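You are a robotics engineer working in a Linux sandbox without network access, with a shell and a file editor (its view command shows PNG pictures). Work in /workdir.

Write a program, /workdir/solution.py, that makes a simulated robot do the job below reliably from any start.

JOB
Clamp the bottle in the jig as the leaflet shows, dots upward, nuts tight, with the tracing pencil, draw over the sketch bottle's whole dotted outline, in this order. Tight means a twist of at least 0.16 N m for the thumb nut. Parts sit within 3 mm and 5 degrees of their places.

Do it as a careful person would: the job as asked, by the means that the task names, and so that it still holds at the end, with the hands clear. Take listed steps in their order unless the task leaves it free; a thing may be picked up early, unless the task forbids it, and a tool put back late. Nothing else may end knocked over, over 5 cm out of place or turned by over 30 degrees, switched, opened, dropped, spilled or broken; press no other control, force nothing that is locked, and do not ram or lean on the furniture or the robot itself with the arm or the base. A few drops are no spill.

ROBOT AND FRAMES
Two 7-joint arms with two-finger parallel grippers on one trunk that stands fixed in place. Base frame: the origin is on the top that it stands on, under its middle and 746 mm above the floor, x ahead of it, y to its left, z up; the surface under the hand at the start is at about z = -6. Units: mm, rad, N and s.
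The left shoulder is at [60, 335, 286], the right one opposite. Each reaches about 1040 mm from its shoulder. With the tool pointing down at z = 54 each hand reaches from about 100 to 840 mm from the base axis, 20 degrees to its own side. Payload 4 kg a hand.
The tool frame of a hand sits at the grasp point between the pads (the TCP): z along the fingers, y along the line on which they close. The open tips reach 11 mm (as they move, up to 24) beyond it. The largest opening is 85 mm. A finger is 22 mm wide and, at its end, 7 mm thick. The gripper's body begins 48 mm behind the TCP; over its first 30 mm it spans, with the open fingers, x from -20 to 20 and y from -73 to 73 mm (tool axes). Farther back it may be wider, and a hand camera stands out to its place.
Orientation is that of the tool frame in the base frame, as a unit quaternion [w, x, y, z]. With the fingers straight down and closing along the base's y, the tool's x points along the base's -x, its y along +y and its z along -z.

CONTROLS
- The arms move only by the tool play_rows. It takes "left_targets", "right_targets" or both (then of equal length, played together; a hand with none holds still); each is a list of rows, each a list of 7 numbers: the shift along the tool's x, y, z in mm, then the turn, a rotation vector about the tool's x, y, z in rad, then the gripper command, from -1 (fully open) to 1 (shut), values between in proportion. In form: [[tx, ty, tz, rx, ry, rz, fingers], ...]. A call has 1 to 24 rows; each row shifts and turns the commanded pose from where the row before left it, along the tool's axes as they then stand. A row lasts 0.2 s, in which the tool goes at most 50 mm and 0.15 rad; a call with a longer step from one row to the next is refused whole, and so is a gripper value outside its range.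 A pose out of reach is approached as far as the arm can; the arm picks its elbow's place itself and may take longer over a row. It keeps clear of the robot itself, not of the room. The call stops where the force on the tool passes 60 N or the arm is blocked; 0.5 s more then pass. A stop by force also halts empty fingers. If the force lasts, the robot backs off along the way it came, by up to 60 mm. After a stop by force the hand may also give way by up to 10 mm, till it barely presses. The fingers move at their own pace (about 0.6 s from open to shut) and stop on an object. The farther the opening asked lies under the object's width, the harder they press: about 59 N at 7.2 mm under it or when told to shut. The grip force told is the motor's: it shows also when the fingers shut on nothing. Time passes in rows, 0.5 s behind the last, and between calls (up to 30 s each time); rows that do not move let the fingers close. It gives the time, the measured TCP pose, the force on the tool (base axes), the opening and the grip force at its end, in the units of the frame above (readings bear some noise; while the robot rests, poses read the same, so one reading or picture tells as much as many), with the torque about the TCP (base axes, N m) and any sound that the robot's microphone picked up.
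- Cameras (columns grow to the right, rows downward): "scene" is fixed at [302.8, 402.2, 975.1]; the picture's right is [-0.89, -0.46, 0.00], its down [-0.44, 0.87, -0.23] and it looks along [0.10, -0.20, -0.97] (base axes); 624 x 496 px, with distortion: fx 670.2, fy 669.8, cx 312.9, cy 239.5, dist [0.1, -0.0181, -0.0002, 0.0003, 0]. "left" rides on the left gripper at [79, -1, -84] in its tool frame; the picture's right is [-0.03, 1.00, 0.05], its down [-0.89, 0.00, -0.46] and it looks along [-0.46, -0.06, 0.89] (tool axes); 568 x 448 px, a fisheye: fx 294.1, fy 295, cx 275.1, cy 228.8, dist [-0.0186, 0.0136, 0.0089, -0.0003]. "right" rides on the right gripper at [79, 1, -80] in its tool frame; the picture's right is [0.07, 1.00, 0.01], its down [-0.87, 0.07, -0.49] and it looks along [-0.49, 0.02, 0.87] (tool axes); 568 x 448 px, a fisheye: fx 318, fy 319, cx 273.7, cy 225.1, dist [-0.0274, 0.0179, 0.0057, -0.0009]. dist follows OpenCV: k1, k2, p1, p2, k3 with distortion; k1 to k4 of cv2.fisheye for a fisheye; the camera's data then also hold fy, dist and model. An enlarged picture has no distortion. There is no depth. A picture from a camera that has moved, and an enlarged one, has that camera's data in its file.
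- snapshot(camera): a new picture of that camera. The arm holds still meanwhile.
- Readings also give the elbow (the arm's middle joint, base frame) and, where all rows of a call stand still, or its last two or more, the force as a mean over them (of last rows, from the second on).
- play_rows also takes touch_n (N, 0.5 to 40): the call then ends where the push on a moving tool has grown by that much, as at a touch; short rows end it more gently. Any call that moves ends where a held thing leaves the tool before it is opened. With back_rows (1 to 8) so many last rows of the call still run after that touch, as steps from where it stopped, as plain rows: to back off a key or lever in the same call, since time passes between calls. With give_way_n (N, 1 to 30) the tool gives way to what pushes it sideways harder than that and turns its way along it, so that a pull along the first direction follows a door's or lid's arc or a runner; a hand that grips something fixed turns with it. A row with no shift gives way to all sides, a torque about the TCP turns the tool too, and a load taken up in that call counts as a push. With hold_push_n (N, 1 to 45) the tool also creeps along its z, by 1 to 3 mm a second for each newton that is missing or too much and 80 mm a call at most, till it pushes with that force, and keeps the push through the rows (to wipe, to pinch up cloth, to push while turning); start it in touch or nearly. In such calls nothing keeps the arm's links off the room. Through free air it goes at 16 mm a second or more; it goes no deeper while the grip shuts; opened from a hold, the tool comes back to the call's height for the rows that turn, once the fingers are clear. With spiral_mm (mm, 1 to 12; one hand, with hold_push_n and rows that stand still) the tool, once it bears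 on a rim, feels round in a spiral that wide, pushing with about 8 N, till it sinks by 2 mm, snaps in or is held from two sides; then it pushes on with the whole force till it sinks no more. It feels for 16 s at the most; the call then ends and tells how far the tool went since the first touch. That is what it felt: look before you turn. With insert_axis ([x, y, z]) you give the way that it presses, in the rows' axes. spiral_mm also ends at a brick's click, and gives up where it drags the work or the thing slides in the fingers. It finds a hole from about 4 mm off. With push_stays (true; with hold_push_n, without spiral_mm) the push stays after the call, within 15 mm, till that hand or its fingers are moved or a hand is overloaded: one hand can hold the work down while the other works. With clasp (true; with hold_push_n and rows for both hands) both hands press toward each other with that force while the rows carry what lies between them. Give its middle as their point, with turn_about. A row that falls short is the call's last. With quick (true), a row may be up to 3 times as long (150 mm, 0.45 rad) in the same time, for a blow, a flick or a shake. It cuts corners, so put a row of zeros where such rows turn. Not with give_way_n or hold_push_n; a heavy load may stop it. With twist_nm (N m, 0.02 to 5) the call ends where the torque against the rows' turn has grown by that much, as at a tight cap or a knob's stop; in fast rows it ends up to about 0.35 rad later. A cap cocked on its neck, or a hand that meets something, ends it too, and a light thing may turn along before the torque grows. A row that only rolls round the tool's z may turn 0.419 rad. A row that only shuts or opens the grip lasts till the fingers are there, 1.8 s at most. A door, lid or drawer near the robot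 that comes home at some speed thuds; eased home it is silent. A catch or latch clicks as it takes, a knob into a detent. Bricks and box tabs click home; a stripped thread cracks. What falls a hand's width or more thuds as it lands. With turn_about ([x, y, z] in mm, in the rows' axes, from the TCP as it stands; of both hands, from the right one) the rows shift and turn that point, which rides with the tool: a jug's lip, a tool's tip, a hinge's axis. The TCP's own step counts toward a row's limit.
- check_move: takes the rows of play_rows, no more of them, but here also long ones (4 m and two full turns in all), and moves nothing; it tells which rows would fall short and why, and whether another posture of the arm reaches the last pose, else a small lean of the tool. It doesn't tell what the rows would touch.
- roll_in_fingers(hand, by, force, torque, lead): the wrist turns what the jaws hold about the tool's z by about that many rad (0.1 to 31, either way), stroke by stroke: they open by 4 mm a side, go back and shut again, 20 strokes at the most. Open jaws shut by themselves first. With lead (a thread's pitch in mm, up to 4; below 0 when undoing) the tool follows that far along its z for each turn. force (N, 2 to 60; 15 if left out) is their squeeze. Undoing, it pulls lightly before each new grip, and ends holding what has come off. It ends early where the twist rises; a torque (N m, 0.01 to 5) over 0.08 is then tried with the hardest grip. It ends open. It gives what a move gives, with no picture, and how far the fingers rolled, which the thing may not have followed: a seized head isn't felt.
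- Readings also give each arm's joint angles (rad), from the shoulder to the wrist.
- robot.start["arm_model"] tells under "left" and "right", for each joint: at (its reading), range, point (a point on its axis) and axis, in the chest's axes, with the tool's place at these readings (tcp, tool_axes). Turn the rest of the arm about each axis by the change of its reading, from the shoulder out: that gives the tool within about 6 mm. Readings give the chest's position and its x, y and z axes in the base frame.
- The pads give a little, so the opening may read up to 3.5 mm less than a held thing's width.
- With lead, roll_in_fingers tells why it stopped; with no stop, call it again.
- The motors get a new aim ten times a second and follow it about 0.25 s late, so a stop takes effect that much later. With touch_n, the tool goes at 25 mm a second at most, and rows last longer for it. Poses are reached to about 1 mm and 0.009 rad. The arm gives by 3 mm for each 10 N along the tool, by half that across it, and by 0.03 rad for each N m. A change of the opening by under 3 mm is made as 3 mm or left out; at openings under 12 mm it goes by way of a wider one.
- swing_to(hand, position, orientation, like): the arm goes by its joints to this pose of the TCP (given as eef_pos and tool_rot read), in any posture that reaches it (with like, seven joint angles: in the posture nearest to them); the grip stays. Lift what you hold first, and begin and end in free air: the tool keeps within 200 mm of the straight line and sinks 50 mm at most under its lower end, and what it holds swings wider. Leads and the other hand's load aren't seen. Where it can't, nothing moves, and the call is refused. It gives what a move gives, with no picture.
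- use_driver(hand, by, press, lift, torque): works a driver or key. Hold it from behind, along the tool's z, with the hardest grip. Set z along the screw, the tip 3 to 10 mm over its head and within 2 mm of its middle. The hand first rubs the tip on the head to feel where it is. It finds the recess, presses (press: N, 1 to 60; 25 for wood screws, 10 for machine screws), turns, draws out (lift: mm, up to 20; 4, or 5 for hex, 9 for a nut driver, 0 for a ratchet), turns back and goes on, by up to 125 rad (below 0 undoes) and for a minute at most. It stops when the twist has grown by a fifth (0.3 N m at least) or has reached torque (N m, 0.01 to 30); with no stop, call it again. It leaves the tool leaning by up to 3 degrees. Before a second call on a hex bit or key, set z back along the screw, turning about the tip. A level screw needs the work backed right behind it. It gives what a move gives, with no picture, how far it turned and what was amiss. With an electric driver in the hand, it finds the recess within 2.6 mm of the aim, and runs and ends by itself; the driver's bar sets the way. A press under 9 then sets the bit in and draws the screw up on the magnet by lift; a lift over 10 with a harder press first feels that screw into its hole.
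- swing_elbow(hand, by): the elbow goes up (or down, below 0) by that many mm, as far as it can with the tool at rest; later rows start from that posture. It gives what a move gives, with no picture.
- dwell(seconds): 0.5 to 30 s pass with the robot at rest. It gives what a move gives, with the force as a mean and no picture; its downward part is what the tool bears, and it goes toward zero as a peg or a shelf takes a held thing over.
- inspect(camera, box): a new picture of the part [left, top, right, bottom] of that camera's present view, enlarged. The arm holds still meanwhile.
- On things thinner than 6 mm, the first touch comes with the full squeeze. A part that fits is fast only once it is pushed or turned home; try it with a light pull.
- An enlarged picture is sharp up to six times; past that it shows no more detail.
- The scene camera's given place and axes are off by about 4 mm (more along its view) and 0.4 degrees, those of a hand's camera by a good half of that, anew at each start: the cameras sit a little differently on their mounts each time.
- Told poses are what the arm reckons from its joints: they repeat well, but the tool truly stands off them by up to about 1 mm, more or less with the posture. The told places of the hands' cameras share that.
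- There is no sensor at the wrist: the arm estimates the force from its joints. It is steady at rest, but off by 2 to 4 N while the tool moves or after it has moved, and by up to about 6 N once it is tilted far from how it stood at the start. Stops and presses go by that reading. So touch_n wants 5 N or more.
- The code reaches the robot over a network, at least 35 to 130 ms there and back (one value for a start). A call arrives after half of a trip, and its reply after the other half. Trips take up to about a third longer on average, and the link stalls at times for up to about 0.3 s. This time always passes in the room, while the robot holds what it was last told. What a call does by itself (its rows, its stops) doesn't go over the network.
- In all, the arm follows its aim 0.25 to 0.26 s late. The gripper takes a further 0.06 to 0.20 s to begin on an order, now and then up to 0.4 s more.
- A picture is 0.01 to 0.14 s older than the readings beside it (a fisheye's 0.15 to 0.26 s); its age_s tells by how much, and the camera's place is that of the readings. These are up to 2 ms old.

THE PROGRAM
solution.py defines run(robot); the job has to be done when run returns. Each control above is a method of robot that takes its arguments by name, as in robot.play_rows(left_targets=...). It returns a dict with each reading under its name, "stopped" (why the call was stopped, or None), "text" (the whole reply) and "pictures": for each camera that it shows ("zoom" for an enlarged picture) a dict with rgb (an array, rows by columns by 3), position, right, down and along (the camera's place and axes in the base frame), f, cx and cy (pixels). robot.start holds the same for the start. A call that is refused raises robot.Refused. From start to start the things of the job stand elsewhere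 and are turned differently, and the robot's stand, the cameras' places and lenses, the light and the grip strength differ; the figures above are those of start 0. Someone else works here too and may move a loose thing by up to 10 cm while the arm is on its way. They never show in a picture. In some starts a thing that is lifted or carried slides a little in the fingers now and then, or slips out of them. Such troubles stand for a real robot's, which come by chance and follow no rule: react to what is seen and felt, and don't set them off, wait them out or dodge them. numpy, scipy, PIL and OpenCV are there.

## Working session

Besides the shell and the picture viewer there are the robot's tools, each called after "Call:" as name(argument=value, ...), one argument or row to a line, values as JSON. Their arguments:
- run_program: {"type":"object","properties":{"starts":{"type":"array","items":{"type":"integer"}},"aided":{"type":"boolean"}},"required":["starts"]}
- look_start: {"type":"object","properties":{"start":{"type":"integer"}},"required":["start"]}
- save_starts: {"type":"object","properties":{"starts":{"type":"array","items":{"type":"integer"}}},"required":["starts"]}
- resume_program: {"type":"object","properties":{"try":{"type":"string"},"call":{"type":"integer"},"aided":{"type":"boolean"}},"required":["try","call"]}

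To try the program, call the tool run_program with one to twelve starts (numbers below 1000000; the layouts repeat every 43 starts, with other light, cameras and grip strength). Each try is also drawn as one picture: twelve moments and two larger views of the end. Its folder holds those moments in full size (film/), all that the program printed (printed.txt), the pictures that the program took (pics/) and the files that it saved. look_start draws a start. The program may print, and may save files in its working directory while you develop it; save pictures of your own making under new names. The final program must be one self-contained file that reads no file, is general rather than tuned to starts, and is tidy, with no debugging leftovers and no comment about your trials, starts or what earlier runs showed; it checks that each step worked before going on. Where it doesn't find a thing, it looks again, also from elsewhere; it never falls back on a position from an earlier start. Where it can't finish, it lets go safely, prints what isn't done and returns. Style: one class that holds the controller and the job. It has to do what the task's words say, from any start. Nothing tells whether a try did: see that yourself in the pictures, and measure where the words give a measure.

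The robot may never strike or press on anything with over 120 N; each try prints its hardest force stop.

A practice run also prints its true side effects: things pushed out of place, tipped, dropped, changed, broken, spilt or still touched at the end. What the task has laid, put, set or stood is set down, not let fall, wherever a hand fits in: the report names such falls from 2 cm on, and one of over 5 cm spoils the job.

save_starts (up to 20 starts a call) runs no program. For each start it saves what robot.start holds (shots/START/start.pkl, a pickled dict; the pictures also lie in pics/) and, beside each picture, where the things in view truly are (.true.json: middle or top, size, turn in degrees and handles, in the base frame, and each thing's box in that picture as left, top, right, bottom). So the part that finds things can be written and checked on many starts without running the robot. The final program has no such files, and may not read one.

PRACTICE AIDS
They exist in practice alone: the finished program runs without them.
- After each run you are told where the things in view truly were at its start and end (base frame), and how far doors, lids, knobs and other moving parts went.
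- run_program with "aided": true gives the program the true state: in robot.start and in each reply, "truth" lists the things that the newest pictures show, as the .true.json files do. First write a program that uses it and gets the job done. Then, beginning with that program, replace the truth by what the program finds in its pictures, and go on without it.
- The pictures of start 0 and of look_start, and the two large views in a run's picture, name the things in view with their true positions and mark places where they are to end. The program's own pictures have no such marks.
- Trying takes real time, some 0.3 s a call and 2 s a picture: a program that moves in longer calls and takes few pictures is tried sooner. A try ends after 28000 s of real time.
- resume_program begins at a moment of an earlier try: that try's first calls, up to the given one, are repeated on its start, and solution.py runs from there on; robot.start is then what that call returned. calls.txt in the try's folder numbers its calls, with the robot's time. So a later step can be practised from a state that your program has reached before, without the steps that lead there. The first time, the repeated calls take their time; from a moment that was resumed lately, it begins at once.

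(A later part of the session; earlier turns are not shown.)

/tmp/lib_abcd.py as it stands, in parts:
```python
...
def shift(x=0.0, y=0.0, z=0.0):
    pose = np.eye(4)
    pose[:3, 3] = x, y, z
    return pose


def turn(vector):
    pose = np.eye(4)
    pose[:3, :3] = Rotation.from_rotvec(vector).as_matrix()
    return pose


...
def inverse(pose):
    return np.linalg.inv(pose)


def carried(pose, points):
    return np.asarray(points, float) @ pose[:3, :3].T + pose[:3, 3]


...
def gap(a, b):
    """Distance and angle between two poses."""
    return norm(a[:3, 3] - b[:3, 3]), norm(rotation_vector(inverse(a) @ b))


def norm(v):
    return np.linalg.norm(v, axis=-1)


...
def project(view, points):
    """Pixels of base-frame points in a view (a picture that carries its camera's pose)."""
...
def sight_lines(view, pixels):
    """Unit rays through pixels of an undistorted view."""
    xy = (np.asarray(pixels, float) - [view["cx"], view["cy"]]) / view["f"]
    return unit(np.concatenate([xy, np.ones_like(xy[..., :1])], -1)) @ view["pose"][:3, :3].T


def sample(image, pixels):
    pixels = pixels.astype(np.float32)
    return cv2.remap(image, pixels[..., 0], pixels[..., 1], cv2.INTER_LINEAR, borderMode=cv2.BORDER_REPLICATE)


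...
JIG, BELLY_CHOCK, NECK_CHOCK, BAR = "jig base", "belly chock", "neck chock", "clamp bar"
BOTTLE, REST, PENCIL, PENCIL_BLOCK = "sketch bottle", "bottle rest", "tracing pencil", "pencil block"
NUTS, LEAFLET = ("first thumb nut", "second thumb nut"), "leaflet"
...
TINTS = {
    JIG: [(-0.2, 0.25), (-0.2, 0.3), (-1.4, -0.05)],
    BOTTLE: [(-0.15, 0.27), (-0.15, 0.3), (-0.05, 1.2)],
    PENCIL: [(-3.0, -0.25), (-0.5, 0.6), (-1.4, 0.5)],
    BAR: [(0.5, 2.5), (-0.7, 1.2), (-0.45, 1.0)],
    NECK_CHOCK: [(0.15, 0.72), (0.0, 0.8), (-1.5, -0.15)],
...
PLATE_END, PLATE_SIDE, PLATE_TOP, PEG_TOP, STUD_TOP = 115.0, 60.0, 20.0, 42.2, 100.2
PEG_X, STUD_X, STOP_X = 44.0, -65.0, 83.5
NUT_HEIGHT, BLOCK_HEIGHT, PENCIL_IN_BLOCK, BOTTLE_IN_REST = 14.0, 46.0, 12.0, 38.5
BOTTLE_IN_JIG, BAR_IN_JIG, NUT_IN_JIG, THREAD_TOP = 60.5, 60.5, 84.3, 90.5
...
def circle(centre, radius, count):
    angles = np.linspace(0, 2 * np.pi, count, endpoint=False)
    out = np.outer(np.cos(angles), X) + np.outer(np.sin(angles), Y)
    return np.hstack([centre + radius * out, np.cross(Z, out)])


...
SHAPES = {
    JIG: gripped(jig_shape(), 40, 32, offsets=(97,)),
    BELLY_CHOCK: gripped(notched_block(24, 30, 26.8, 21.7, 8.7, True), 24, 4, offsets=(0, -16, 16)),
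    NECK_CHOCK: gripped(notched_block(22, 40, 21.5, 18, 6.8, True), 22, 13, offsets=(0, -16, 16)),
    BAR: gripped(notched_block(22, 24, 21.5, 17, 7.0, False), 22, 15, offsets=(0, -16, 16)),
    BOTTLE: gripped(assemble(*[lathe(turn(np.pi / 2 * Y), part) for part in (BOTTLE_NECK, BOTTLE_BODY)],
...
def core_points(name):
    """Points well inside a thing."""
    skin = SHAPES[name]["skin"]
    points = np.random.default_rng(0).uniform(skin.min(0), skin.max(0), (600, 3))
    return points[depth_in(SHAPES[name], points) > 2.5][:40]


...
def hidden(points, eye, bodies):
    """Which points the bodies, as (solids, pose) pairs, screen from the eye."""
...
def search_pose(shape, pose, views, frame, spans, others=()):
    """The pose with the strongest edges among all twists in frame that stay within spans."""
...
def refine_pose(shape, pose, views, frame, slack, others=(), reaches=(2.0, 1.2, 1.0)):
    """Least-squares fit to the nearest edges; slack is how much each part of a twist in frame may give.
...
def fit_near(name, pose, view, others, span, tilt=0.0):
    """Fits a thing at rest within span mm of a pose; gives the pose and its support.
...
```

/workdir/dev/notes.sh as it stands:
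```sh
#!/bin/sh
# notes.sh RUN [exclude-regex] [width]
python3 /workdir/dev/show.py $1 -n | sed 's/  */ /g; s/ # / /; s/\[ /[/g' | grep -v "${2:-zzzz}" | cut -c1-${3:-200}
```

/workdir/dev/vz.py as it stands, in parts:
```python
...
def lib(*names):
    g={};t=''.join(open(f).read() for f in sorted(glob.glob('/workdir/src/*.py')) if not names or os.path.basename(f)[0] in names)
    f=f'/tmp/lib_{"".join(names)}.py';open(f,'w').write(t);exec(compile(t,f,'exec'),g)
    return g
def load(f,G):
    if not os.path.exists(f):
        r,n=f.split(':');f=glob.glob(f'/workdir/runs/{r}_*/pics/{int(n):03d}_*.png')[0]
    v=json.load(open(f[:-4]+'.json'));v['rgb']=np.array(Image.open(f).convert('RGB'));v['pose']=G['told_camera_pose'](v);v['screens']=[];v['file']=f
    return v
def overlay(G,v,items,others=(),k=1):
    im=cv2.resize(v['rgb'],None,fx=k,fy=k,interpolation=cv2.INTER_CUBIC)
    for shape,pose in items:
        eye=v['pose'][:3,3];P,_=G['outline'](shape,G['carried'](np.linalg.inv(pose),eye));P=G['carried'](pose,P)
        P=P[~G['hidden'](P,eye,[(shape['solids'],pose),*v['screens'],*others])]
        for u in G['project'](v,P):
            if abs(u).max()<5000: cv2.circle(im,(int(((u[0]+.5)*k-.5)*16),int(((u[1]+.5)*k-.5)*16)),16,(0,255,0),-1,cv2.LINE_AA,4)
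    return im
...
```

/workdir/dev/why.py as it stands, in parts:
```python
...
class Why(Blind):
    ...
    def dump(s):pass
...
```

View /tmp/m.png

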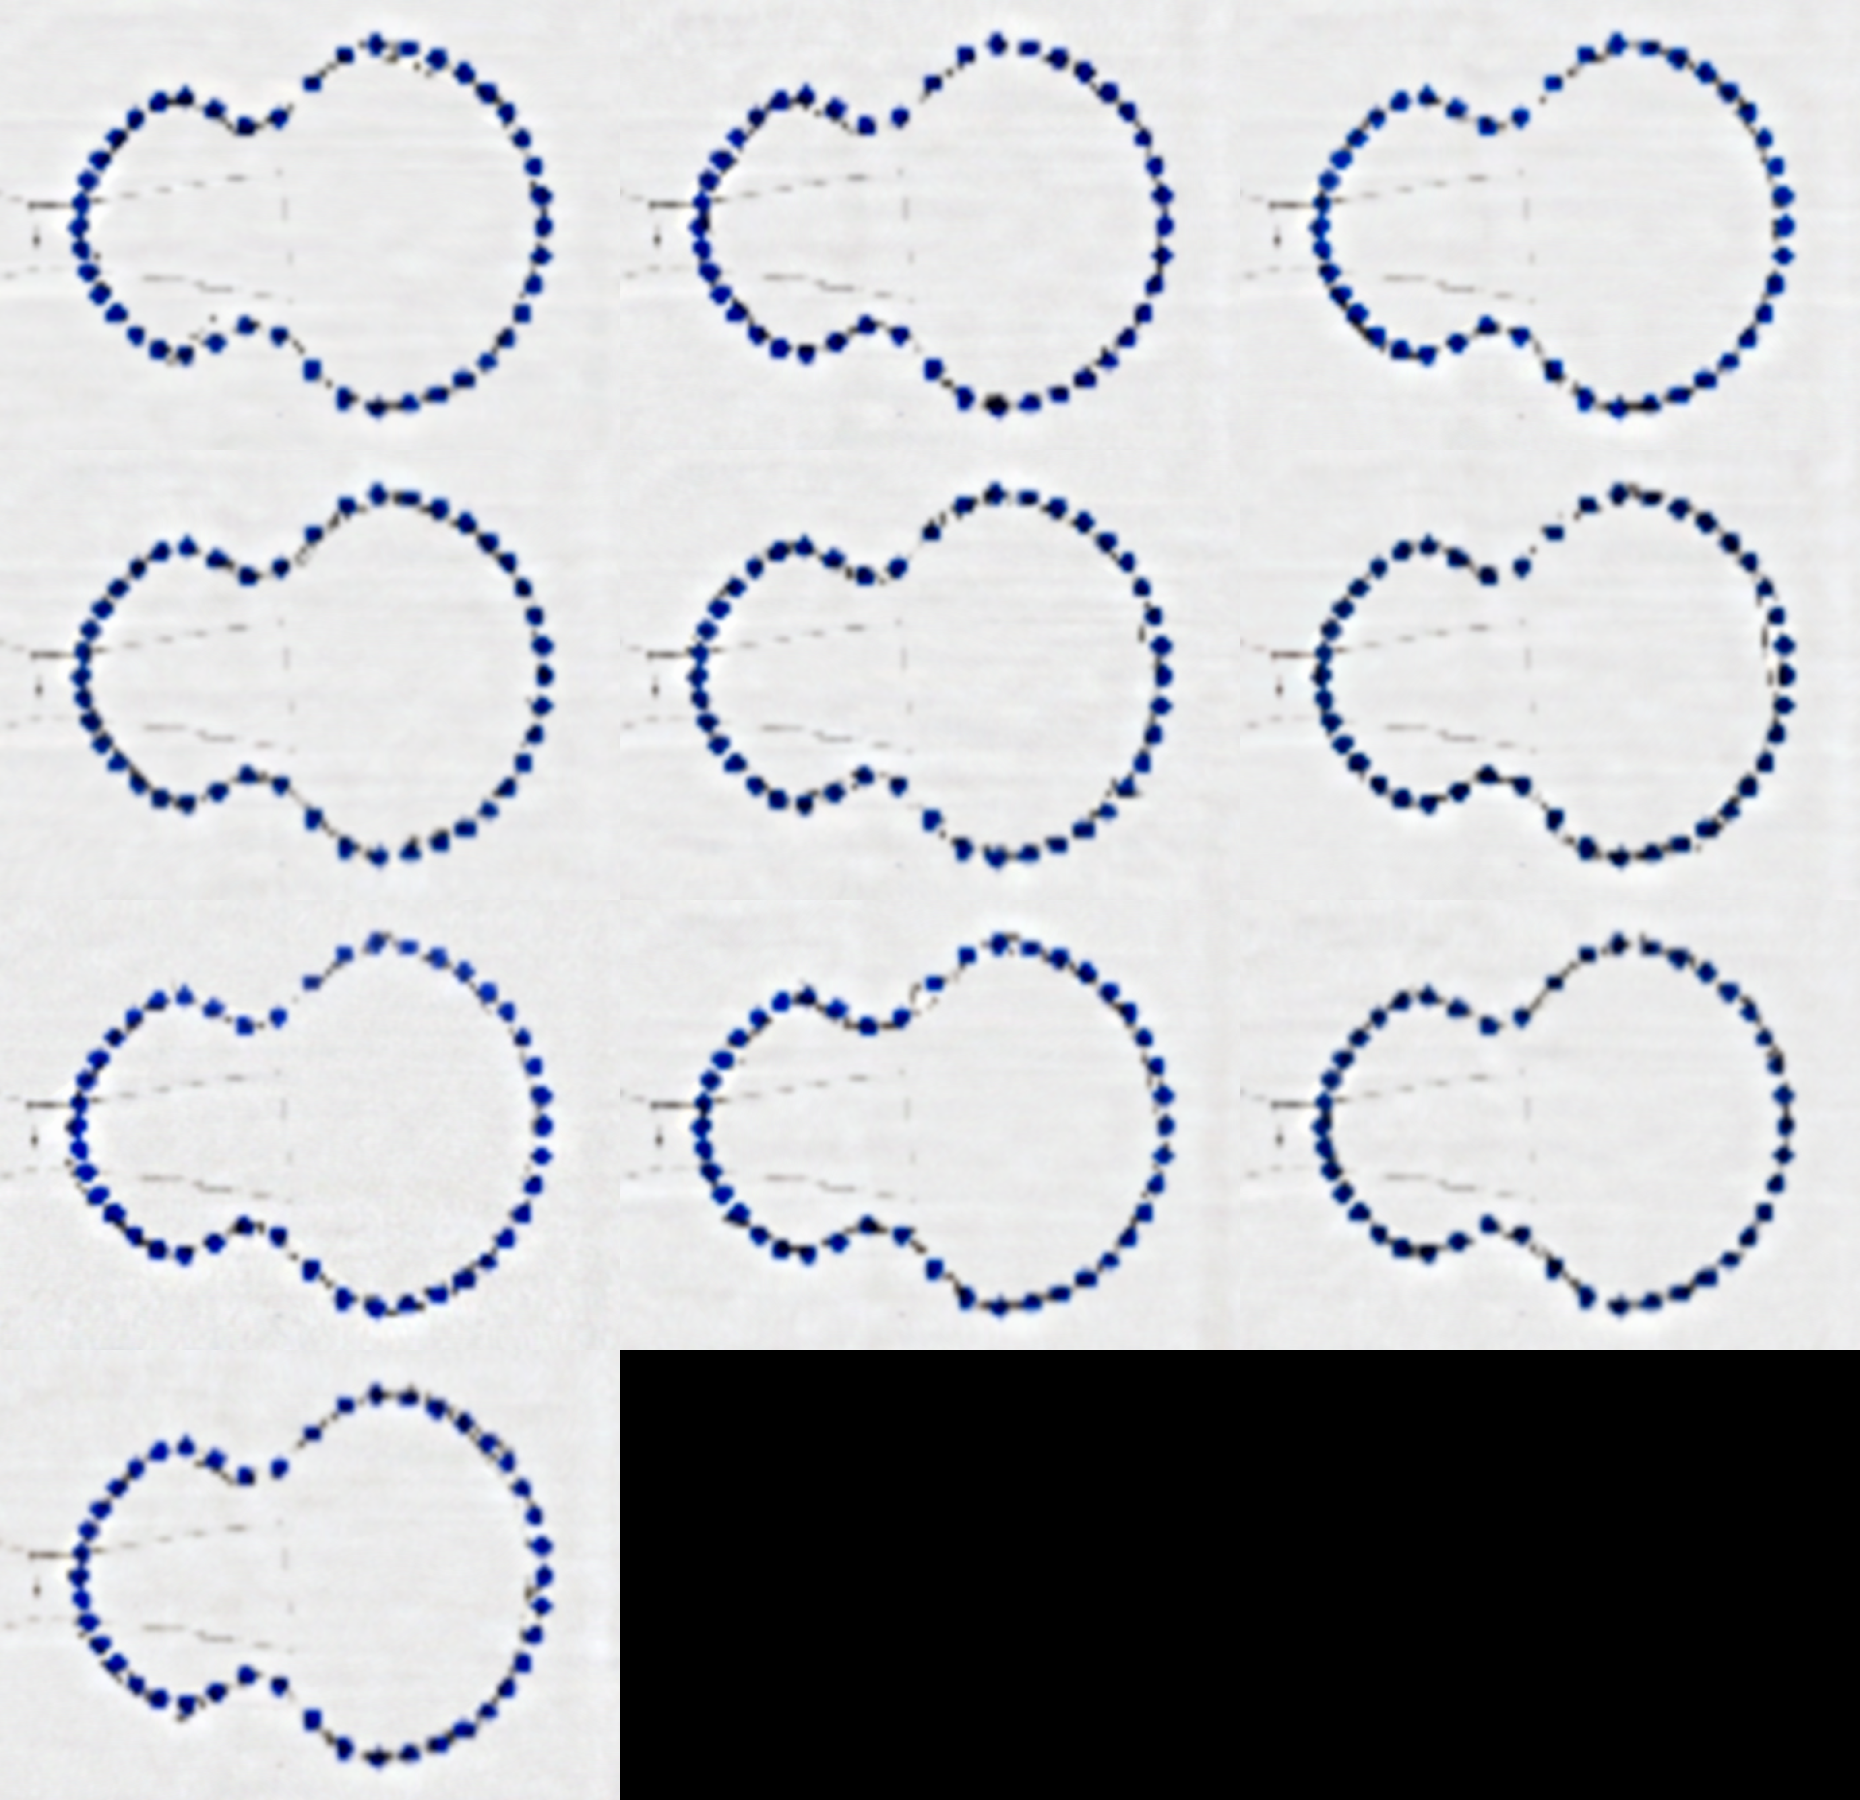

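```bash
cd /workdir/dev; export OMP_NUM_THREADS=1; cat > t_nut.py <<'E'
import sys,glob,re,importlib,pickle
from vz import *
G=lib('a','b','c','d');globals().update({k:v for k,v in G.items() if not k.startswith('__')})
name=NUTS[0];shape=SHAPES[name];out=[]
extra={'048':{25809:[(187,-13,47,46)],962967:[(369,-220,42,36)]}}
for run in('046','047','048'):
    E={**importlib.import_module('ends'+run).E,**extra.get(run,{})}
    for s,e in E.items():
        jig0=shift(*e[0][:2],e[0][2]-50)@turn(np.radians(e[0][3])*Z)
        fs=sorted(glob.glob(f'/workdir/runs/{run}_start{s}/pics/*_zoom.png'),key=lambda f:int(re.findall(r'(\d+)_zoom',f)[0]))
        J=[json.load(open(f[:-4]+'.json')) for f in fs];num=[int(re.findall(r'(\d+)_zoom',f)[0]) for f in fs]
        for i in range(2,len(fs)):
            if num[i]-num[i-1]==1 and num[i-1]-num[i-2]==2 and J[i-1]['f']<900 and J[i]['f']>1300:
                v=load(fs[i],G);eye=v['pose'][:3,3];ray=sight_lines(v,np.array(v['rgb'].shape[1::-1])/2);ray=np.ravel(ray)
                p=carried(inverse(jig0),eye+ray*(jig0[2,3]+95-eye[2])/ray[2]);side=np.sign(p[1])
                if norm(p[:2]-[STUD_X,side*37])>12:continue
                jv=load(fs[i-1],G);jig=jig0
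                others=lambda jig:[(SHAPES[BOTTLE]['solids'],jig@shift(z=BOTTLE_IN_JIG)),(SHAPES[BAR]['solids'],jig@shift(STUD_X,0,BAR_IN_JIG)@turn(np.pi/2*Z))]
                for _ in range(2):jig,sj=fit_near(JIG,jig,jv,others(jig),11)
                oth=others(jig)+[(SHAPES[JIG]['solids'],jig)]
                pose=jig@shift(STUD_X,37*side,NUT_IN_JIG+4)
                pose=search_pose(shape,pose,[v],pose,[0,0,9,0,0,0],oth)
                pose,sup=refine_pose(shape,pose,[v],pose,[.05,.05,3,0,0,0],oth)
                h=(pose-jig)[2,3]-NUT_IN_JIG
                c1=np.log(np.median(sample(v['rgb'],project(v,carried(pose,core_points(name))[None]))[0],0)+5.)
                ring=np.log(sample(v['rgb'],project(v,carried(pose,circle(NUT_HEIGHT*Z,7.7,24)[:,:3])[None]))[0]+5.)
                t=-np.diff(ring);lo,hi=np.transpose(TINTS[name][:2]);share=((t>lo)&(t<hi)).all(1).mean()
                kind='closer' if num[i+1]-num[i]==1 else 'seat'
                im=overlay(G,v,[(shape,pose)],oth);im=cv2.resize(im,(200,200),interpolation=cv2.INTER_AREA)
                out.append(dict(run=run,s=s,n=num[i],kind=kind,sj=sj,sup=sup,h=h,tint=-np.diff(c1),ring=np.median(t,0),share=share,im=im,file=fs[i],pose=pose))
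pickle.dump(out,open('/tmp/nuts.pkl','wb'))
for o in sorted(out,key=lambda o:(o['kind'],o['share'])):print(o['kind'],o['run'],o['s'],o['n'],'%.2f sup %.2f h %.1f'%(o['sj'],o['sup'],o['h']),o['tint'].round(2),o['ring'].round(2),'%.2f'%o['share'])
E
python3 t_nut.py > /tmp/nuts.txt; grep -c closer /tmp/nuts.txt; grep -c seat /tmp/nuts.txt; grep closer /tmp/nuts.txt | tail -8; grep closer /tmp/nuts.txt | sort -k7 -n | tail -5; grep seat /tmp/nuts.txt | head -22;  grep seat /tmp/nuts.txt | sort -k7 -n | head -14
```

```text
43
54
closer 048 760019 479 0.49 sup 0.28 h -1.2 [1.2  0.21] [0.33 0.23] 0.17
closer 046 477 529 0.57 sup 0.09 h 1.2 [0.25 0.41] [0.22 0.42] 0.21
closer 048 505944 558 0.52 sup 0.10 h -0.9 [0.41 0.33] [0.09 0.43] 0.25
closer 048 962967 513 0.71 sup 0.22 h -0.9 [ 1.01 -0.17] [ 0.29 -0.09] 0.29
closer 046 502 625 0.52 sup 0.10 h -1.0 [0.6  0.17] [0.19 0.18] 0.46
closer 048 1656 418 0.48 sup 0.10 h -2.6 [1.07 0.24] [0.22 0.38] 0.50
closer 047 452082 717 0.56 sup 0.15 h 0.3 [ 1.01 -0.04] [0.19 0.49] 0.54
closer 048 1656 502 0.61 sup 0.17 h 0.0 [0.22 0.46] [0.21 0.48] 0.67
closer 046 503 660 0.49 sup 0.25 h -0.4 [0.89 0.13] [0.97 0.14] 0.00
closer 046 492 530 0.56 sup 0.26 h -0.5 [0.93 0.33] [0.89 0.36] 0.00
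closer 047 581533 766 0.66 sup 0.26 h -1.8 [ 1.15 -0.09] [ 1.14 -0.07] 0.00
closer 048 760019 479 0.49 sup 0.28 h -1.2 [1.2  0.21] [0.33 0.23] 0.17
closer 047 538336 508 0.46 sup 0.30 h 0.5 [0.95 0.03] [0.96 0.03] 0.00
seat 046 502 590 0.65 sup 0.97 h 6.3 [0.08 0.37] [0.07 0.31] 0.00
seat 046 502 640 0.42 sup 0.98 h 6.3 [0.09 0.4 ] [0.09 0.38] 0.00
seat 046 503 607 0.66 sup 0.11 h -3.0 [0.8  0.14] [0.85 0.15] 0.00
seat 048 834704 491 0.06 sup 0.14 h -2.0 [0.04 0.01] [0.04 0.02] 0.00
seat 048 25809 476 0.58 sup 0.47 h -5.3 [ 0.62 -0.08] [ 0.65 -0.08] 0.00
seat 048 25809 522 0.63 sup 0.35 h -6.9 [ 0.74 -0.12] [ 0.76 -0.13] 0.00
seat 048 962967 585 0.66 sup 0.26 h -6.5 [ 0.72 -0.08] [ 0.76 -0.08] 0.00
seat 048 962967 644 0.64 sup 0.25 h -6.4 [ 0.71 -0.08] [ 0.76 -0.08] 0.00
seat 048 962967 712 0.55 sup 0.39 h -7.8 [ 0.76 -0.08] [ 0.78 -0.08] 0.00
seat 047 270932 419 0.58 sup 0.90 h 5.3 [0.27 3.11] [0.27 3.12] 0.25
seat 047 270932 482 0.61 sup 0.91 h 5.8 [0.25 3.04] [0.26 3.09] 0.25
seat 048 856335 424 0.17 sup 0.03 h -5.8 [0.27 1.35] [0.27 1.22] 0.54
seat 046 503 678 0.53 sup 0.87 h 6.6 [0.21 2.71] [0.22 2.73] 0.96
seat 046 477 481 0.46 sup 0.99 h 7.1 [0.37 1.25] [0.37 1.23] 1.00
seat 046 477 547 0.62 sup 0.89 h 6.6 [0.38 1.24] [0.37 1.22] 1.00
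seat 046 492 559 0.52 sup 0.86 h 6.1 [0.31 1.16] [0.32 1.17] 1.00
seat 046 492 624 0.61 sup 0.89 h 6.1 [0.33 1.15] [0.33 1.17] 1.00
seat 046 503 546 0.74 sup 0.99 h 7.1 [0.22 2.31] [0.23 2.18] 1.00
seat 047 369937 470 0.55 sup 0.88 h 6.0 [0.35 1.65] [0.35 1.64] 1.00
seat 047 369937 561 0.50 sup 0.60 h 5.8 [0.3  1.44] [0.31 1.44] 1.00
seat 047 452082 679 0.62 sup 1.00 h 7.6 [0.33 1.44] [0.32 1.42] 1.00
seat 047 452082 732 0.57 sup 0.97 h 7.0 [0.31 1.45] [0.31 1.41] 1.00
seat 048 856335 424 0.17 sup 0.03 h -5.8 [0.27 1.35] [0.27 1.22] 0.54
seat 046 503 607 0.66 sup 0.11 h -3.0 [0.8  0.14] [0.85 0.15] 0.00
seat 048 834704 491 0.06 sup 0.14 h -2.0 [0.04 0.01] [0.04 0.02] 0.00
seat 048 962967 644 0.64 sup 0.25 h -6.4 [ 0.71 -0.08] [ 0.76 -0.08] 0.00
seat 048 962967 585 0.66 sup 0.26 h -6.5 [ 0.72 -0.08] [ 0.76 -0.08] 0.00
seat 048 25809 522 0.63 sup 0.35 h -6.9 [ 0.74 -0.12] [ 0.76 -0.13] 0.00
seat 048 962967 712 0.55 sup 0.39 h -7.8 [ 0.76 -0.08] [ 0.78 -0.08] 0.00
seat 048 25809 476 0.58 sup 0.47 h -5.3 [ 0.62 -0.08] [ 0.65 -0.08] 0.00
seat 048 43895 515 0.21 sup 0.50 h -4.3 [0.19 1.1 ] [0.2  1.11] 1.00
seat 047 369937 561 0.50 sup 0.60 h 5.8 [0.3  1.44] [0.31 1.44] 1.00
seat 047 406334 519 0.52 sup 0.80 h 6.2 [0.33 2.53] [0.33 2.51] 1.00
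seat 047 538336 578 0.63 sup 0.80 h 7.1 [0.27 1.24] [0.27 1.24] 1.00
seat 048 66605 527 0.61 sup 0.81 h 8.0 [0.34 2.21] [0.33 2.18] 1.00
seat 046 492 559 0.52 sup 0.86 h 6.1 [0.31 1.16] [0.32 1.17] 1.00
```

```bash
cd /workdir/dev; export OMP_NUM_THREADS=1; grep -n "def seats" -A22 ../src/g_plan.py; cat > t_seat.py <<'E'
import sys,glob,re,importlib,pickle
from vz import *
G=lib('a','b','c','d');globals().update({k:v for k,v in G.items() if not k.startswith('__')})
out=[]
S={BELLY_CHOCK:shift(PEG_X,0,PLATE_TOP)@turn(np.pi/2*Z),NECK_CHOCK:shift(STUD_X,0,PLATE_TOP)@turn(np.pi/2*Z),BOTTLE:shift(z=BOTTLE_IN_JIG),BAR:shift(STUD_X,0,BAR_IN_JIG)@turn(np.pi/2*Z)}
for run in sys.argv[1:]:
    for s,e in importlib.import_module('ends'+run).E.items():
        jig0=shift(*e[0][:2],e[0][2]-50)@turn(np.radians(e[0][3])*Z)
        fs=sorted(glob.glob(f'/workdir/runs/{run}_start{s}/pics/*_zoom.png'),key=lambda f:int(re.findall(r'(\d+)_zoom',f)[0]))
        J=[json.load(open(f[:-4]+'.json')) for f in fs];num=[int(re.findall(r'(\d+)_zoom',f)[0]) for f in fs]
        rows=[]
        for i in range(1,len(fs)):
            if num[i]-num[i-1]==2 and J[i]['f']<700 and len(rows)<12:
                v=load(fs[i],G);eye=v['pose'][:3,3];ray=np.ravel(sight_lines(v,np.array(v['rgb'].shape[1::-1])/2))
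                p=carried(inverse(jig0),eye+ray*(jig0[2,3]+30-eye[2])/ray[2])
                if norm(p[:2])>60:continue
                jig=jig0
                for _ in range(2):jig,sj=fit_near(JIG,jig,v,[],11)
                if sj<.3:continue
                oth=[(SHAPES[JIG]['solids'],jig)];row=[]
                for name,seat in S.items():
                    pose,sup=fit_near(name,jig@seat,v,oth,11,.03);ok=np.less(gap(jig@seat,pose),(7 if name==BOTTLE else 2.7,.07)).all()
                    row.append('%2d%s'%(min(99,sup*100),'*' if ok else ' '));oth=oth+[(SHAPES[name]['solids'],jig@seat)]
                rows.append(row)
        print(run,s,' | '.join(''.join(r[k] for r in rows) for k in range(4)),flush=True)
E
(python3 t_seat.py 047 > /tmp/s47.txt &) ; python3 t_seat.py 048; sleep 20; cat /tmp/s47.txt
```

```text
201:    def seats(self, name):
202-        """The poses that a part may take in the jig, and how far above them its way in begins."""
203-        crosswise = (np.pi / 2, -np.pi / 2)
204-        if name in NUTS:
205-            side = HOLE_OFFSET * NUT_SIDES[name]
206-            poses, rise = [flat_pose(STUD_X, side, THREAD_TOP, a) for a in np.arange(12) * np.pi / 6], 30
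207-        else:
208-            poses, rise = {
209-                BELLY_CHOCK: ([flat_pose(PEG_X, 0, PLATE_TOP, a) for a in crosswise], 45),
210-                NECK_CHOCK: ([flat_pose(STUD_X, 0, PLATE_TOP, a) for a in crosswise], 95),
211-                BAR: ([flat_pose(STUD_X, 0, BAR_IN_JIG, a) for a in crosswise], 55),
212-                BOTTLE: ([shift(-1, 0, BOTTLE_IN_JIG)], 75),
213-                PENCIL: ([flat_pose(33, 0, BOTTLE_IN_JIG + 20, a) for a in np.arange(12) * np.pi / 6], 50),
214-            }[name]
215-        return [self.poses[JIG] @ pose for pose in poses], rise
216-
217-    def plan(self, name, pose, grips, places, rise=45, touched=(), hands=HANDS, suits=None):
218-        """The best way to bring a thing from a pose, or in the hand that has it, to one of the places that suits.
219-
220-        Touched are the things that it meets there. A plan has a merit, and if there is a way, all else about it.
221-        """
222-        holder = self.holder(name) if pose is None else None
223-        if holder:
048 43895  6 90*92*50*44*44*45*38*48*47*44*50* |  3 22 89*61*55*67*29 32 27*26 29 30  |  2 20 25 93*93*96*88*77*62*83*84*85* |  4 33 15 28 18*40 94*60*71*47*69*45*
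048 834704 42*49*49*47*49*49* | 31 29 30 23 27 31  | 82*85*84*82*75*85* | 48*50 47*46*44 45*
048 439863  7 89*88*46*44*44*38*38*49*45*31*28* |  9 21 89*69*59*78*34 41 29*34*26 43  |  4 30 31 94*98*48*88*85*58*72*60*59* | 32 13  6 31 38 27 95*72 70*51 49*66*
048 108432 10 91*79*81*96*44*47*43*44*47*46*39* | 15 12 11 84*93*57 59*64*24 19 23 36* | 19 16 14 12 10 93*91*43*88*65*87*88* | 22 23 12  9 44 27 40*47 95*70*50 68*
048 1656  9 79*81*87*45*48*42*44*46*43*45*47* |  6 11  8 96*64*67*76*29 29*29*19 28  |  2  8 14 26 83*92*69*87*67*82*82*88* |  9 25 10 19 24 37*23 98*74*64*55*53 
048 277621  8 13 87*90*88*45*43*46*45*47*43*49* |  5 11 13 14 94*60*99*64*31*31 34*25  |  4 24*13 26 28 94*99*94*86*58*73*85* | 24 32 25 19 40 45  0*27*92*76*67*54*
048 505944  8  6 90*87*52*45*48*38*45*47*42*27  | 14 11 11 90*45*66*24 44*34 27*31 25  |  5 22 29 30 93*44*86*81*82*76*83*85* | 32 25 29 55 25 56 95*89*61*65*49 44 
048 760019 13  6 13 95*94*47*47*46*40*44*46*43* | 10  2 13  8 97*64*57*58*67*32 29*26  | 17* 9 16 10 26 84*91*91*84*87*68*83* | 31  9*24 18 39 31 40*39*22 97*62*41 
048 856335 10 84*80*45*50*44*43*47*48*46*48*47* | 19 10 90*60*63*74*26 23 24*26*30*34* | 14  9 25 86*92*43*87*86*61*87*82*82* | 29 17 41 24 41*14 88*95*71*36*43*48*
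048 66605  9 15 87*88*86*47*48*46*45*42*45*44* | 10 11 11 14 78*58*59*58*22 48 31 29* |  5 18 22 22*30 90*95*94*86*84*83*83* | 38 17 21*27 45 26 37*34*90 91*65*61*
047 369937 19 79*89*84*46*45*42*48*49*36*45* | 19  9 15 93*63*30*27*30*33*44*33* | 19 19 20 24 88*82*85*85*89*68*85* | 15 40 18 25 39 66*45*47*57*58*42*
047 452082  5 14 82*88*83*46*47*38*44*44*47*43* | 10 18 16 17 89*51 63*66 44*21*23 48* |  9*26*10 16  9 94*93*85*83*79*81*78* |  6 28 24 17 47*19 37*26 79*57*43*57*
047 581533 18 23 76*84*87*52*47*39*36*35*43*45* | 18 15 20  8 96*56*68*67*38 39 44 30  |  6 26*21 13 28 93*94*85*88*86*84*82* | 20 24 21 22 32 32 39*23 96*90*71*57*
047 476708 47*46*45*40*46* | 16 47 30*43*33* | 87*99*83*80*88* | 35  0*46*56*54*
047 599517 48*50*48*41*44* | 19 38*38*43*34* | 88*84*84*75*84* | 29 51*55*64*41*
047 361154  6 23 97*97*98*43*43*46*44*39*46*45* |  9 16 24 15 94*63*72*78*29 37*15 18  |  3 16*13 26 29 94*95*95*87*75*86*86* | 36 37 27 22 33 20 38 59 95*66*49*44 
047 270932  5 98*97*44*46*42*43*47*43*47 47*50* | 11  9 88*65*66*31 36 27*27 14 29 29* |  2*16 21 95*92*88*88*83*83*87 86*83* |  3 24 30 29 27*96*74 72*51*42 43*48*
047 538336 11 77*96*95*43*45*47*36*44*43*50*48* | 17 11  8 85*59*63*71*61*19 22 29 35* | 20 19 17 23 94*94*95*71*86*88*86*87* | 15 15 14 37 29 34 30*34 75*50 47*41*
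047 406334 23 83*90*46*47*47*44*48*42*47*47*41* | 19 12 15 62 61*65*80*20 36*30*16*46* | 19 21 15 87*92*92*96*88*83*82*83*84* | 21 22 17 21 55 56 42 97*86*63*36*70 
047 412477  3 18 88*94*44*49*43*43*45*48*49*45* | 10 17 20  7 61*63*71*31 30 33*35*35* |  5 18 14 26 94*93*96*88*86*85*83*86* |  6 19 18 17 28 23*40 97*47*44*43*45*
047 646462  7 12 84*85 84*47*38*31 38*47*45*45* | 11 15 12 63 84*64*48*45*28*24 28 30* |  6 22 15 26* 7 89*68*60*81*55*71*71* |  9 20 24 40 39 41*37 89*75*73*53*53*
```

```bash
cd /workdir/dev; export OMP_NUM_THREADS=1; cat > t_seat2.py <<'E'
import sys,glob,re,importlib,pickle
from vz import *
G=lib('a','b','c','d');globals().update({k:v for k,v in G.items() if not k.startswith('__')})
S={BELLY_CHOCK:shift(PEG_X,0,PLATE_TOP)@turn(np.pi/2*Z),NECK_CHOCK:shift(STUD_X,0,PLATE_TOP)@turn(np.pi/2*Z),BOTTLE:shift(z=BOTTLE_IN_JIG),BAR:shift(STUD_X,0,BAR_IN_JIG)@turn(np.pi/2*Z)}
out=[]
for run in sys.argv[1:]:
    for s,e in importlib.import_module('ends'+run).E.items():
        jig0=shift(*e[0][:2],e[0][2]-50)@turn(np.radians(e[0][3])*Z)
        fs=sorted(glob.glob(f'/workdir/runs/{run}_start{s}/pics/*_zoom.png'),key=lambda f:int(re.findall(r'(\d+)_zoom',f)[0]))
        J=[json.load(open(f[:-4]+'.json')) for f in fs];num=[int(re.findall(r'(\d+)_zoom',f)[0]) for f in fs]
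        k=0;names=list(S)
        for i in range(1,len(fs)):
            if num[i]-num[i-1]==2 and J[i]['f']<700 and k<4:
                v=load(fs[i],G);eye=v['pose'][:3,3];ray=np.ravel(sight_lines(v,np.array(v['rgb'].shape[1::-1])/2))
                p=carried(inverse(jig0),eye+ray*(jig0[2,3]+30-eye[2])/ray[2])
                if norm(p[:2])>60:continue
                jig=jig0
                for _ in range(2):jig,sj=fit_near(JIG,jig,v,[],11)
                if sj<.3:continue
                oth=[(SHAPES[JIG]['solids'],jig)]+[(SHAPES[n]['solids'],jig@S[n]) for n in names[:k]];name=names[k];seat=jig@S[name]
                pose,sup=fit_near(name,seat,v,oth,11,.03);ok=np.less(gap(seat,pose),(7 if name==BOTTLE else 2.7,.07)).all()
                P=carried(seat,core_points(name));P=P[~hidden(P,eye,oth)]
                t=-np.diff(np.log(np.median(sample(v['rgb'],project(v,P)[None])[0],0)+5.))
                there=sup>.72 and ok;out.append((name,there,run,s,num[i],sup,ok,t));k+=there
pickle.dump(out,open('/tmp/seat%s.pkl'%sys.argv[1],'wb'))
E
(python3 t_seat2.py 047 &) ; python3 t_seat2.py 048 046; python3 - <<'E'
import pickle,numpy as np
O=pickle.load(open('/tmp/seat047.pkl','rb'))+pickle.load(open('/tmp/seat048.pkl','rb'))
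for name in dict.fromkeys(o[0] for o in O):
    for there in(1,0):
        T=np.array([[*o[-1],o[5]] for o in O if o[0]==name and o[1]==there]);print(name,there,len(T),*[np.percentile(c,[0,5,50,95,100]).round(2) for c in T.T])
for o in O:
    if o[0]=='clamp bar' and not o[1] and (o[-1][0]>.4 or o[5]>.4 and o[6]):print(o)
E
```

```text
belly chock 1 22 [0.16 0.16 0.26 0.37 0.38] [0.25 0.33 0.43 0.65 0.71] [0.73 0.77 0.87 0.98 0.99]
belly chock 0 89 [-0.03  0.01  0.15  0.33  0.36] [-0.01  0.01  0.21  0.42  0.47] [0.04 0.07 0.44 0.5  0.51]
neck chock 1 21 [0.2  0.21 0.35 0.54 0.6 ] [0.16 0.17 0.31 0.44 0.45] [0.76 0.79 0.89 0.97 0.98]
neck chock 0 29 [-0.03 -0.02  0.22  1.08  1.17] [-0.04 -0.03  0.17  0.38  0.43] [0.07 0.08 0.31 0.67 0.72]
sketch bottle 1 21 [-0.01 -0.01  0.05  0.12  0.15] [0.01 0.02 0.1  0.2  0.21] [0.83 0.85 0.93 0.95 0.95]
sketch bottle 0 1 [-0. -0. -0. -0. -0.] [0.09 0.09 0.09 0.09 0.09] [0.1 0.1 0.1 0.1 0.1]
clamp bar 1 19 [0.76 0.8  0.99 1.36 1.39] [-0.1  -0.05  0.21  0.44  0.69] [0.76 0.79 0.95 0.97 0.98]
clamp bar 0 54 [0.08 0.16 0.31 0.89 0.98] [0.09 0.15 0.27 0.66 1.  ] [0.   0.21 0.41 0.66 0.9 ]
('clamp bar', False, '047', 369937, 469, 0.6630341631952514, np.True_, array([0.88106204, 0.55004634]))
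('clamp bar', False, '047', 369937, 560, 0.4589336136222949, np.True_, array([0.58982957, 0.29795966]))
('clamp bar', False, '047', 369937, 983, 0.4759678545038357, np.True_, array([0.85810878, 0.67164098]))
('clamp bar', False, '047', 369937, 1036, 0.5782614439074989, np.True_, array([0.86359916, 0.68433655]))
('clamp bar', False, '047', 369937, 1067, 0.5823364230739841, np.True_, array([0.79556219, 0.63598877]))
('clamp bar', False, '047', 369937, 2017, 0.42424567953146525, np.True_, array([0.8365595 , 0.64747714]))
('clamp bar', False, '047', 452082, 589, 0.2687978472212752, np.False_, array([0.40546511, 0.20252426]))
('clamp bar', False, '048', 108432, 452, 0.40757528589581293, np.True_, array([0.16126815, 0.16251893]))
('clamp bar', False, '048', 760019, 362, 0.4043992211897799, np.True_, array([0.39304259, 0.25131443]))
('clamp bar', False, '048', 760019, 420, 0.22398252854967896, np.False_, array([0.43623677, 0.28768207]))
('clamp bar', False, '048', 856335, 262, 0.41632621241020235, np.True_, array([0.19671029, 0.22677332]))
('clamp bar', np.False_, '048', 66605, 462, 0.9003488495040036, np.False_, array([0.97537965, 0.24512246]))
('clamp bar', False, '046', 492, 623, 0.42173575259485696, np.False_, array([0.90825856, 0.38566248]))
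('clamp bar', False, '046', 492, 1175, 0.4246980409112455, np.True_, array([0.81466854, 0.32975329]))
('clamp bar', False, '046', 492, 1236, 0.477210533891512, np.True_, array([0.8644189 , 0.50352632]))
('clamp bar', False, '046', 492, 1279, 0.6860482052289497, np.False_, array([0.93712482, 0.41871033]))
('clamp bar', False, '046', 492, 1976, 0.4207598555976193, np.True_, array([0.80834289, 0.36000273]))
('clamp bar', False, '046', 503, 297, 0.4717475040536603, np.True_, array([0.23361485, 0.28768207]))
('clamp bar', False, '046', 503, 322, 0.46803870845366746, np.True_, array([0.23132914, 0.28312626]))
('clamp bar', False, '046', 503, 355, 0.4734672645900458, np.True_, array([0.23090556, 0.30075415]))
('clamp bar', False, '046', 503, 382, 0.4820111839933598, np.True_, array([0.25131443, 0.27820333]))
('clamp bar', False, '046', 503, 406, 0.46413786887444586, np.True_, array([0.20322824, 0.29238796]))
('clamp bar', False, '046', 503, 430, 0.4712795834646157, np.True_, array([0.225672  , 0.29191041]))
```

```bash
cd /workdir/dev; cat x_upset.py; for r in 039_start265 039_start275 041_start367 045_start425; do echo == $r; ./notes.sh $r | grep -E "TROUBLE|relay" | head -12; done
```

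```text
class Late(Exception):pass
class Job(Noted):
    def rest(s,*a):
        if s.reading['time']>800 and not getattr(s,'late',0):s.late=1;raise Late()
        super().rest(*a)
    def lay(s,name,rots):
        if name in s.lost:s.search(name)
        P=s.poses.get(name);g=SHAPES[name]['grips']+([] if P is None else turning_grips(name,P))
        plan=s.plan(name,P,g,[shift(z=9*(name in NUTS and len(rots)==1))@p for p in s.places_on_table(name,s.free_spots(name),rots)]);s.note('lay',name,plan['merit'])
        if 'hand' not in plan:raise Trouble('no lay')
        if not(s.holder(name) or s.take(name,plan)):raise Trouble('moved')
        s.set_down(plan['hand'],plan['place'])
def run(robot):
    import traceback
    i=layout_of(robot.start);robot=Spy(robot);j=Job(robot);E=[np.pi/2*Y,-np.pi/2*Y];D=[np.pi*Y];S=[np.pi/2*X,-np.pi/2*X]
    name,seq=CASES[i]
    try:
        j.attempt(j.survey,2)
        for k in seq:
            j.note('STEP lay',k,round(j.reading['time']));j.attempt(partial(j.lay,name,dict(E=E,D=D,S=S,U=[0*X])[k]),2)
        j.lost[name]=j.poses.pop(name);save_state(j,'upset.pkl');j.note('STEP recover',round(j.reading['time']))
        if name==PENCIL:r=j.attempt(j.put_pencil_back,3)
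        elif name==BOTTLE:
            for n in(BELLY_CHOCK,NECK_CHOCK,BOTTLE):r=j.attempt(partial(j.mount,n),3)
            j.study_bottle();j.turn_bottle(0,.7);r=j.attempt(j.align_bottle,2)
        elif name in NUTS or name==BAR:r=j.attempt(lambda:j.fetch(name,partial(j.plan_seat,name)),3);j.put_away()
        else:r=j.attempt(partial(j.mount,name),3)
        print(name,seq,r);j.note('DONE',r,round(j.reading['time']))
    except Exception:r=traceback.format_exc();robot.note('CRASH',r);print('CRASH',r[-100:])
    j.late=1;save_state(j,'end.pkl')
CASES={0:(NUTS[0],'ED'),12:(NUTS[0],'ED'),5:(NUTS[1],'ED'),29:(NUTS[1],'E'),3:(BAR,'ES'),11:(BELLY_CHOCK,'ED'),39:(NECK_CHOCK,'ES'),2:(PENCIL,'E'),8:(PENCIL,'E'),1:(BOTTLE,'U'),31:(BOTTLE,''),42:(BOTTLE,'')}
== 039_start265
66 TROUBLE the fingers missed the belly chock
254 TROUBLE the clamp bar slipped out of the fingers
340 TROUBLE the first thumb nut slipped out of the fingers
== 039_start275
183 relay clamp bar 15.999999999981798 [0. 0. 1. 100. -180. -0.52]
208 relay clamp bar 30 [0. 0. 1. 100. -180. -0.52]
317 TROUBLE the second thumb nut slipped out of the fingers
1103 TROUBLE the pencil doesn't follow the outline
== 041_start367
367 TROUBLE the first thumb nut slipped out of the fingers
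420 TROUBLE the first thumb nut slipped out of the fingers
1080 TROUBLE the second thumb nut doesn't come tight
== 045_start425
404 TROUBLE the first thumb nut slipped out of the fingers
466 TROUBLE the fingers missed the first thumb nut
722 TROUBLE the work can't be held still
747 TROUBLE the left hand was stopped on its way
1058 TROUBLE the work can't be held still
```

```bash
cd /workdir; sed -n 217,310p src/g_plan.py; cat dev/ed.py
```

```text
    def plan(self, name, pose, grips, places, rise=45, touched=(), hands=HANDS, suits=None):
        """The best way to bring a thing from a pose, or in the hand that has it, to one of the places that suits.

        Touched are the things that it meets there. A plan has a merit, and if there is a way, all else about it.
        """
        holder = self.holder(name) if pose is None else None
        if holder:
            grips = [(0, inverse(self.held[holder][1]), self.opening(holder))]
        hands = [holder] if holder else [hand for hand in hands if hand not in self.held or hand == self.holder(name)]
        around, beside = self.kit_spheres(without=[name, HOLDERS.get(name)]), self.kit_spheres(without=[name, *touched])
        best, suited = dict(merit=-np.inf), lru_cache(maxsize=None)(lambda index: not suits or suits(places[index]))
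        for (cost, grip, width), hand in itertools.product(grips, hands):
            cost += 0 if holder else 3 * (hand != self.busy) + self.doubt(hand, pose @ grip)
            if 30 - cost <= best["merit"]:
                continue
            takings = ((self.approach_margin(hand, pose @ grip, width + gape, around, 45) * share, gape)
                       for gape, share in ((20, 1), (9, 0.6)))
            taking, gape = (30, 0) if holder else max(takings)
            for index, place in enumerate(places):
                if taking < 0 or taking - cost <= best["merit"]:
                    break
                placing = self.approach_margin(hand, place @ grip, width + 10, beside, rise)
                merit = min(taking, placing) - 0.1 * (30 - placing) - cost - self.doubt(hand, place @ grip)
                if placing >= 0 and merit > best["merit"] and suited(index):
                    best = dict(merit=merit, hand=hand, grip=grip, width=width, gape=gape, place=place)
        return best

    def plan_seat(self, name, pose=None, hands=HANDS):
        """The best way to bring a thing to its seat in the jig, which takes one of its usual grips."""
        pose, grips = self.poses.get(name) if pose is None else pose, SHAPES[name]["grips"]
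        if pose is None:
            grip = inverse(self.held[self.holder(name)][1])
            if not any(np.less(gap(grip, usual), (12, 0.25)).all() for _, usual, _ in grips):
                return dict(merit=-np.inf)
        return self.plan(name, pose, grips, *self.seats(name), [JIG, *self.fitted], hands)

    def free_spots(self, name):
        """Spots on the table before the leaflet with room for a thing; the handiest first."""
        around = self.kit_spheres(without=[name])
        around = around[around[:, 2] < 200]
        spots = carried(self.room, grid(np.arange(-340, 460, 20), np.arange(-500, -120, 20), [0]))[:, :2]
        room = (cdist(spots, around[:, :2]) - around[:, 3]).min(1) - SHAPES[name]["radius"]
        order, chosen = np.argsort(norm(spots - HANDY) - 4 * room.clip(None, 80)), []
        for spot in spots[order][room[order] > 20]:
            if all(norm(spot - earlier) > 90 for earlier in chosen):
                chosen.append(spot)
        return chosen[:12]

    def places_on_table(self, name, spots, rotations):
        """Poses in which a thing, turned by one of the rotation vectors, may be let go on the spots."""
        return [flat_pose(*spot, self.table + LET_GO_HEIGHT, yaw) @ resting(name, rotation)
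                for spot in spots for yaw in np.arange(8) * np.pi / 4 for rotation in rotations]

    def plan_relay(self, name):
        """A way to bring a thing as far as it can go: to a spot from which it can go on to the jig, else just upright,
        else onto its end, from which it can be righted, else into the open. The pencil goes to its block."""
        pose, shape = self.poses.get(name), SHAPES[name]
        upright = pose is not None and pose[2, 2] > 0.95
        grips = shape["grips"] + ([] if pose is None or name == PENCIL and upright else turning_grips(name, pose))
        if name == PENCIL:
            places = [self.poses[PENCIL_BLOCK] @ flat_pose(0, 0, PENCIL_IN_BLOCK, yaw) for yaw in np.arange(32) * np.pi / 16]
            return self.plan(name, pose, grips, [] if upright else places, touched=[PENCIL_BLOCK])

        def goes_on(rotations, place):
            lying = shift(z=-LET_GO_HEIGHT) @ place
            places = self.places_on_table(name, [place[:2, 3]], rotations)
            plan = self.plan(name, lying, turning_grips(name, lying), places) if places else self.plan_seat(name, lying)
            return "hand" in plan

        level_axes = [axis for axis, _, _ in shape.get("pinches", []) if not axis[2]]
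        ends = np.unique([side * np.pi / 2 * axis for axis in level_axes for side in (1, -1)], axis=0)
        stages = [([0 * X], partial(goes_on, []))]
        if not upright:
            stages += [([0 * X], None), (ends, partial(goes_on, [0 * X]))]
            stages += [] if pose is None else [([rotation_vector(pose)], partial(goes_on, ends))]
        plans = (self.plan(name, pose, grips, self.places_on_table(name, self.free_spots(name), rotations), suits=suits)
                 for rotations, suits in stages)
        return next((plan for plan in plans if "hand" in plan), dict(merit=-np.inf))

    def plan_shift(self, planner):
        """The shift of the jig that suits the planner best, or else eases a tight spot: 4 cm and 0.4 rad at most in all."""
        def ease(pose):
            ends = carried(pose, grid((STUD_X, STOP_X), (-HOLE_OFFSET, HOLE_OFFSET), [0]))[:, :2]
            spans = cdist(ends, [(0, 0), *[arm["shoulder"][:2] for arm in self.arms.values()]])
            return min(spans.min(), 1000 - spans[:, 1:].min(1).max(), 1200 - spans.max())

        def judged(plan):
            self.move_record(JIG, plan["place"])
            merit = planner()["merit"] - 0.4 * gap(home, plan["place"])[0]
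            self.move_record(JIG, start)
            return dict(plan, merit=merit)

        start, around = self.poses[JIG], self.kit_spheres(without=[JIG, *self.fitted])
        home = start @ inverse(self.jig_shift)
def edit(p,*pairs):
    p='/workdir/'+p;s=open(p).read()
    for a,b in pairs:
        assert a in s,(p,a);s=s.replace(a,b,1)
    open(p,'w').write(s)
def between(p,a,b,new):
    p='/workdir/'+p;s=open(p).read();i=s.index(a);k=s.index(b,i+1) if b else len(s);open(p,'w').write(s[:i]+new+s[k:])
```

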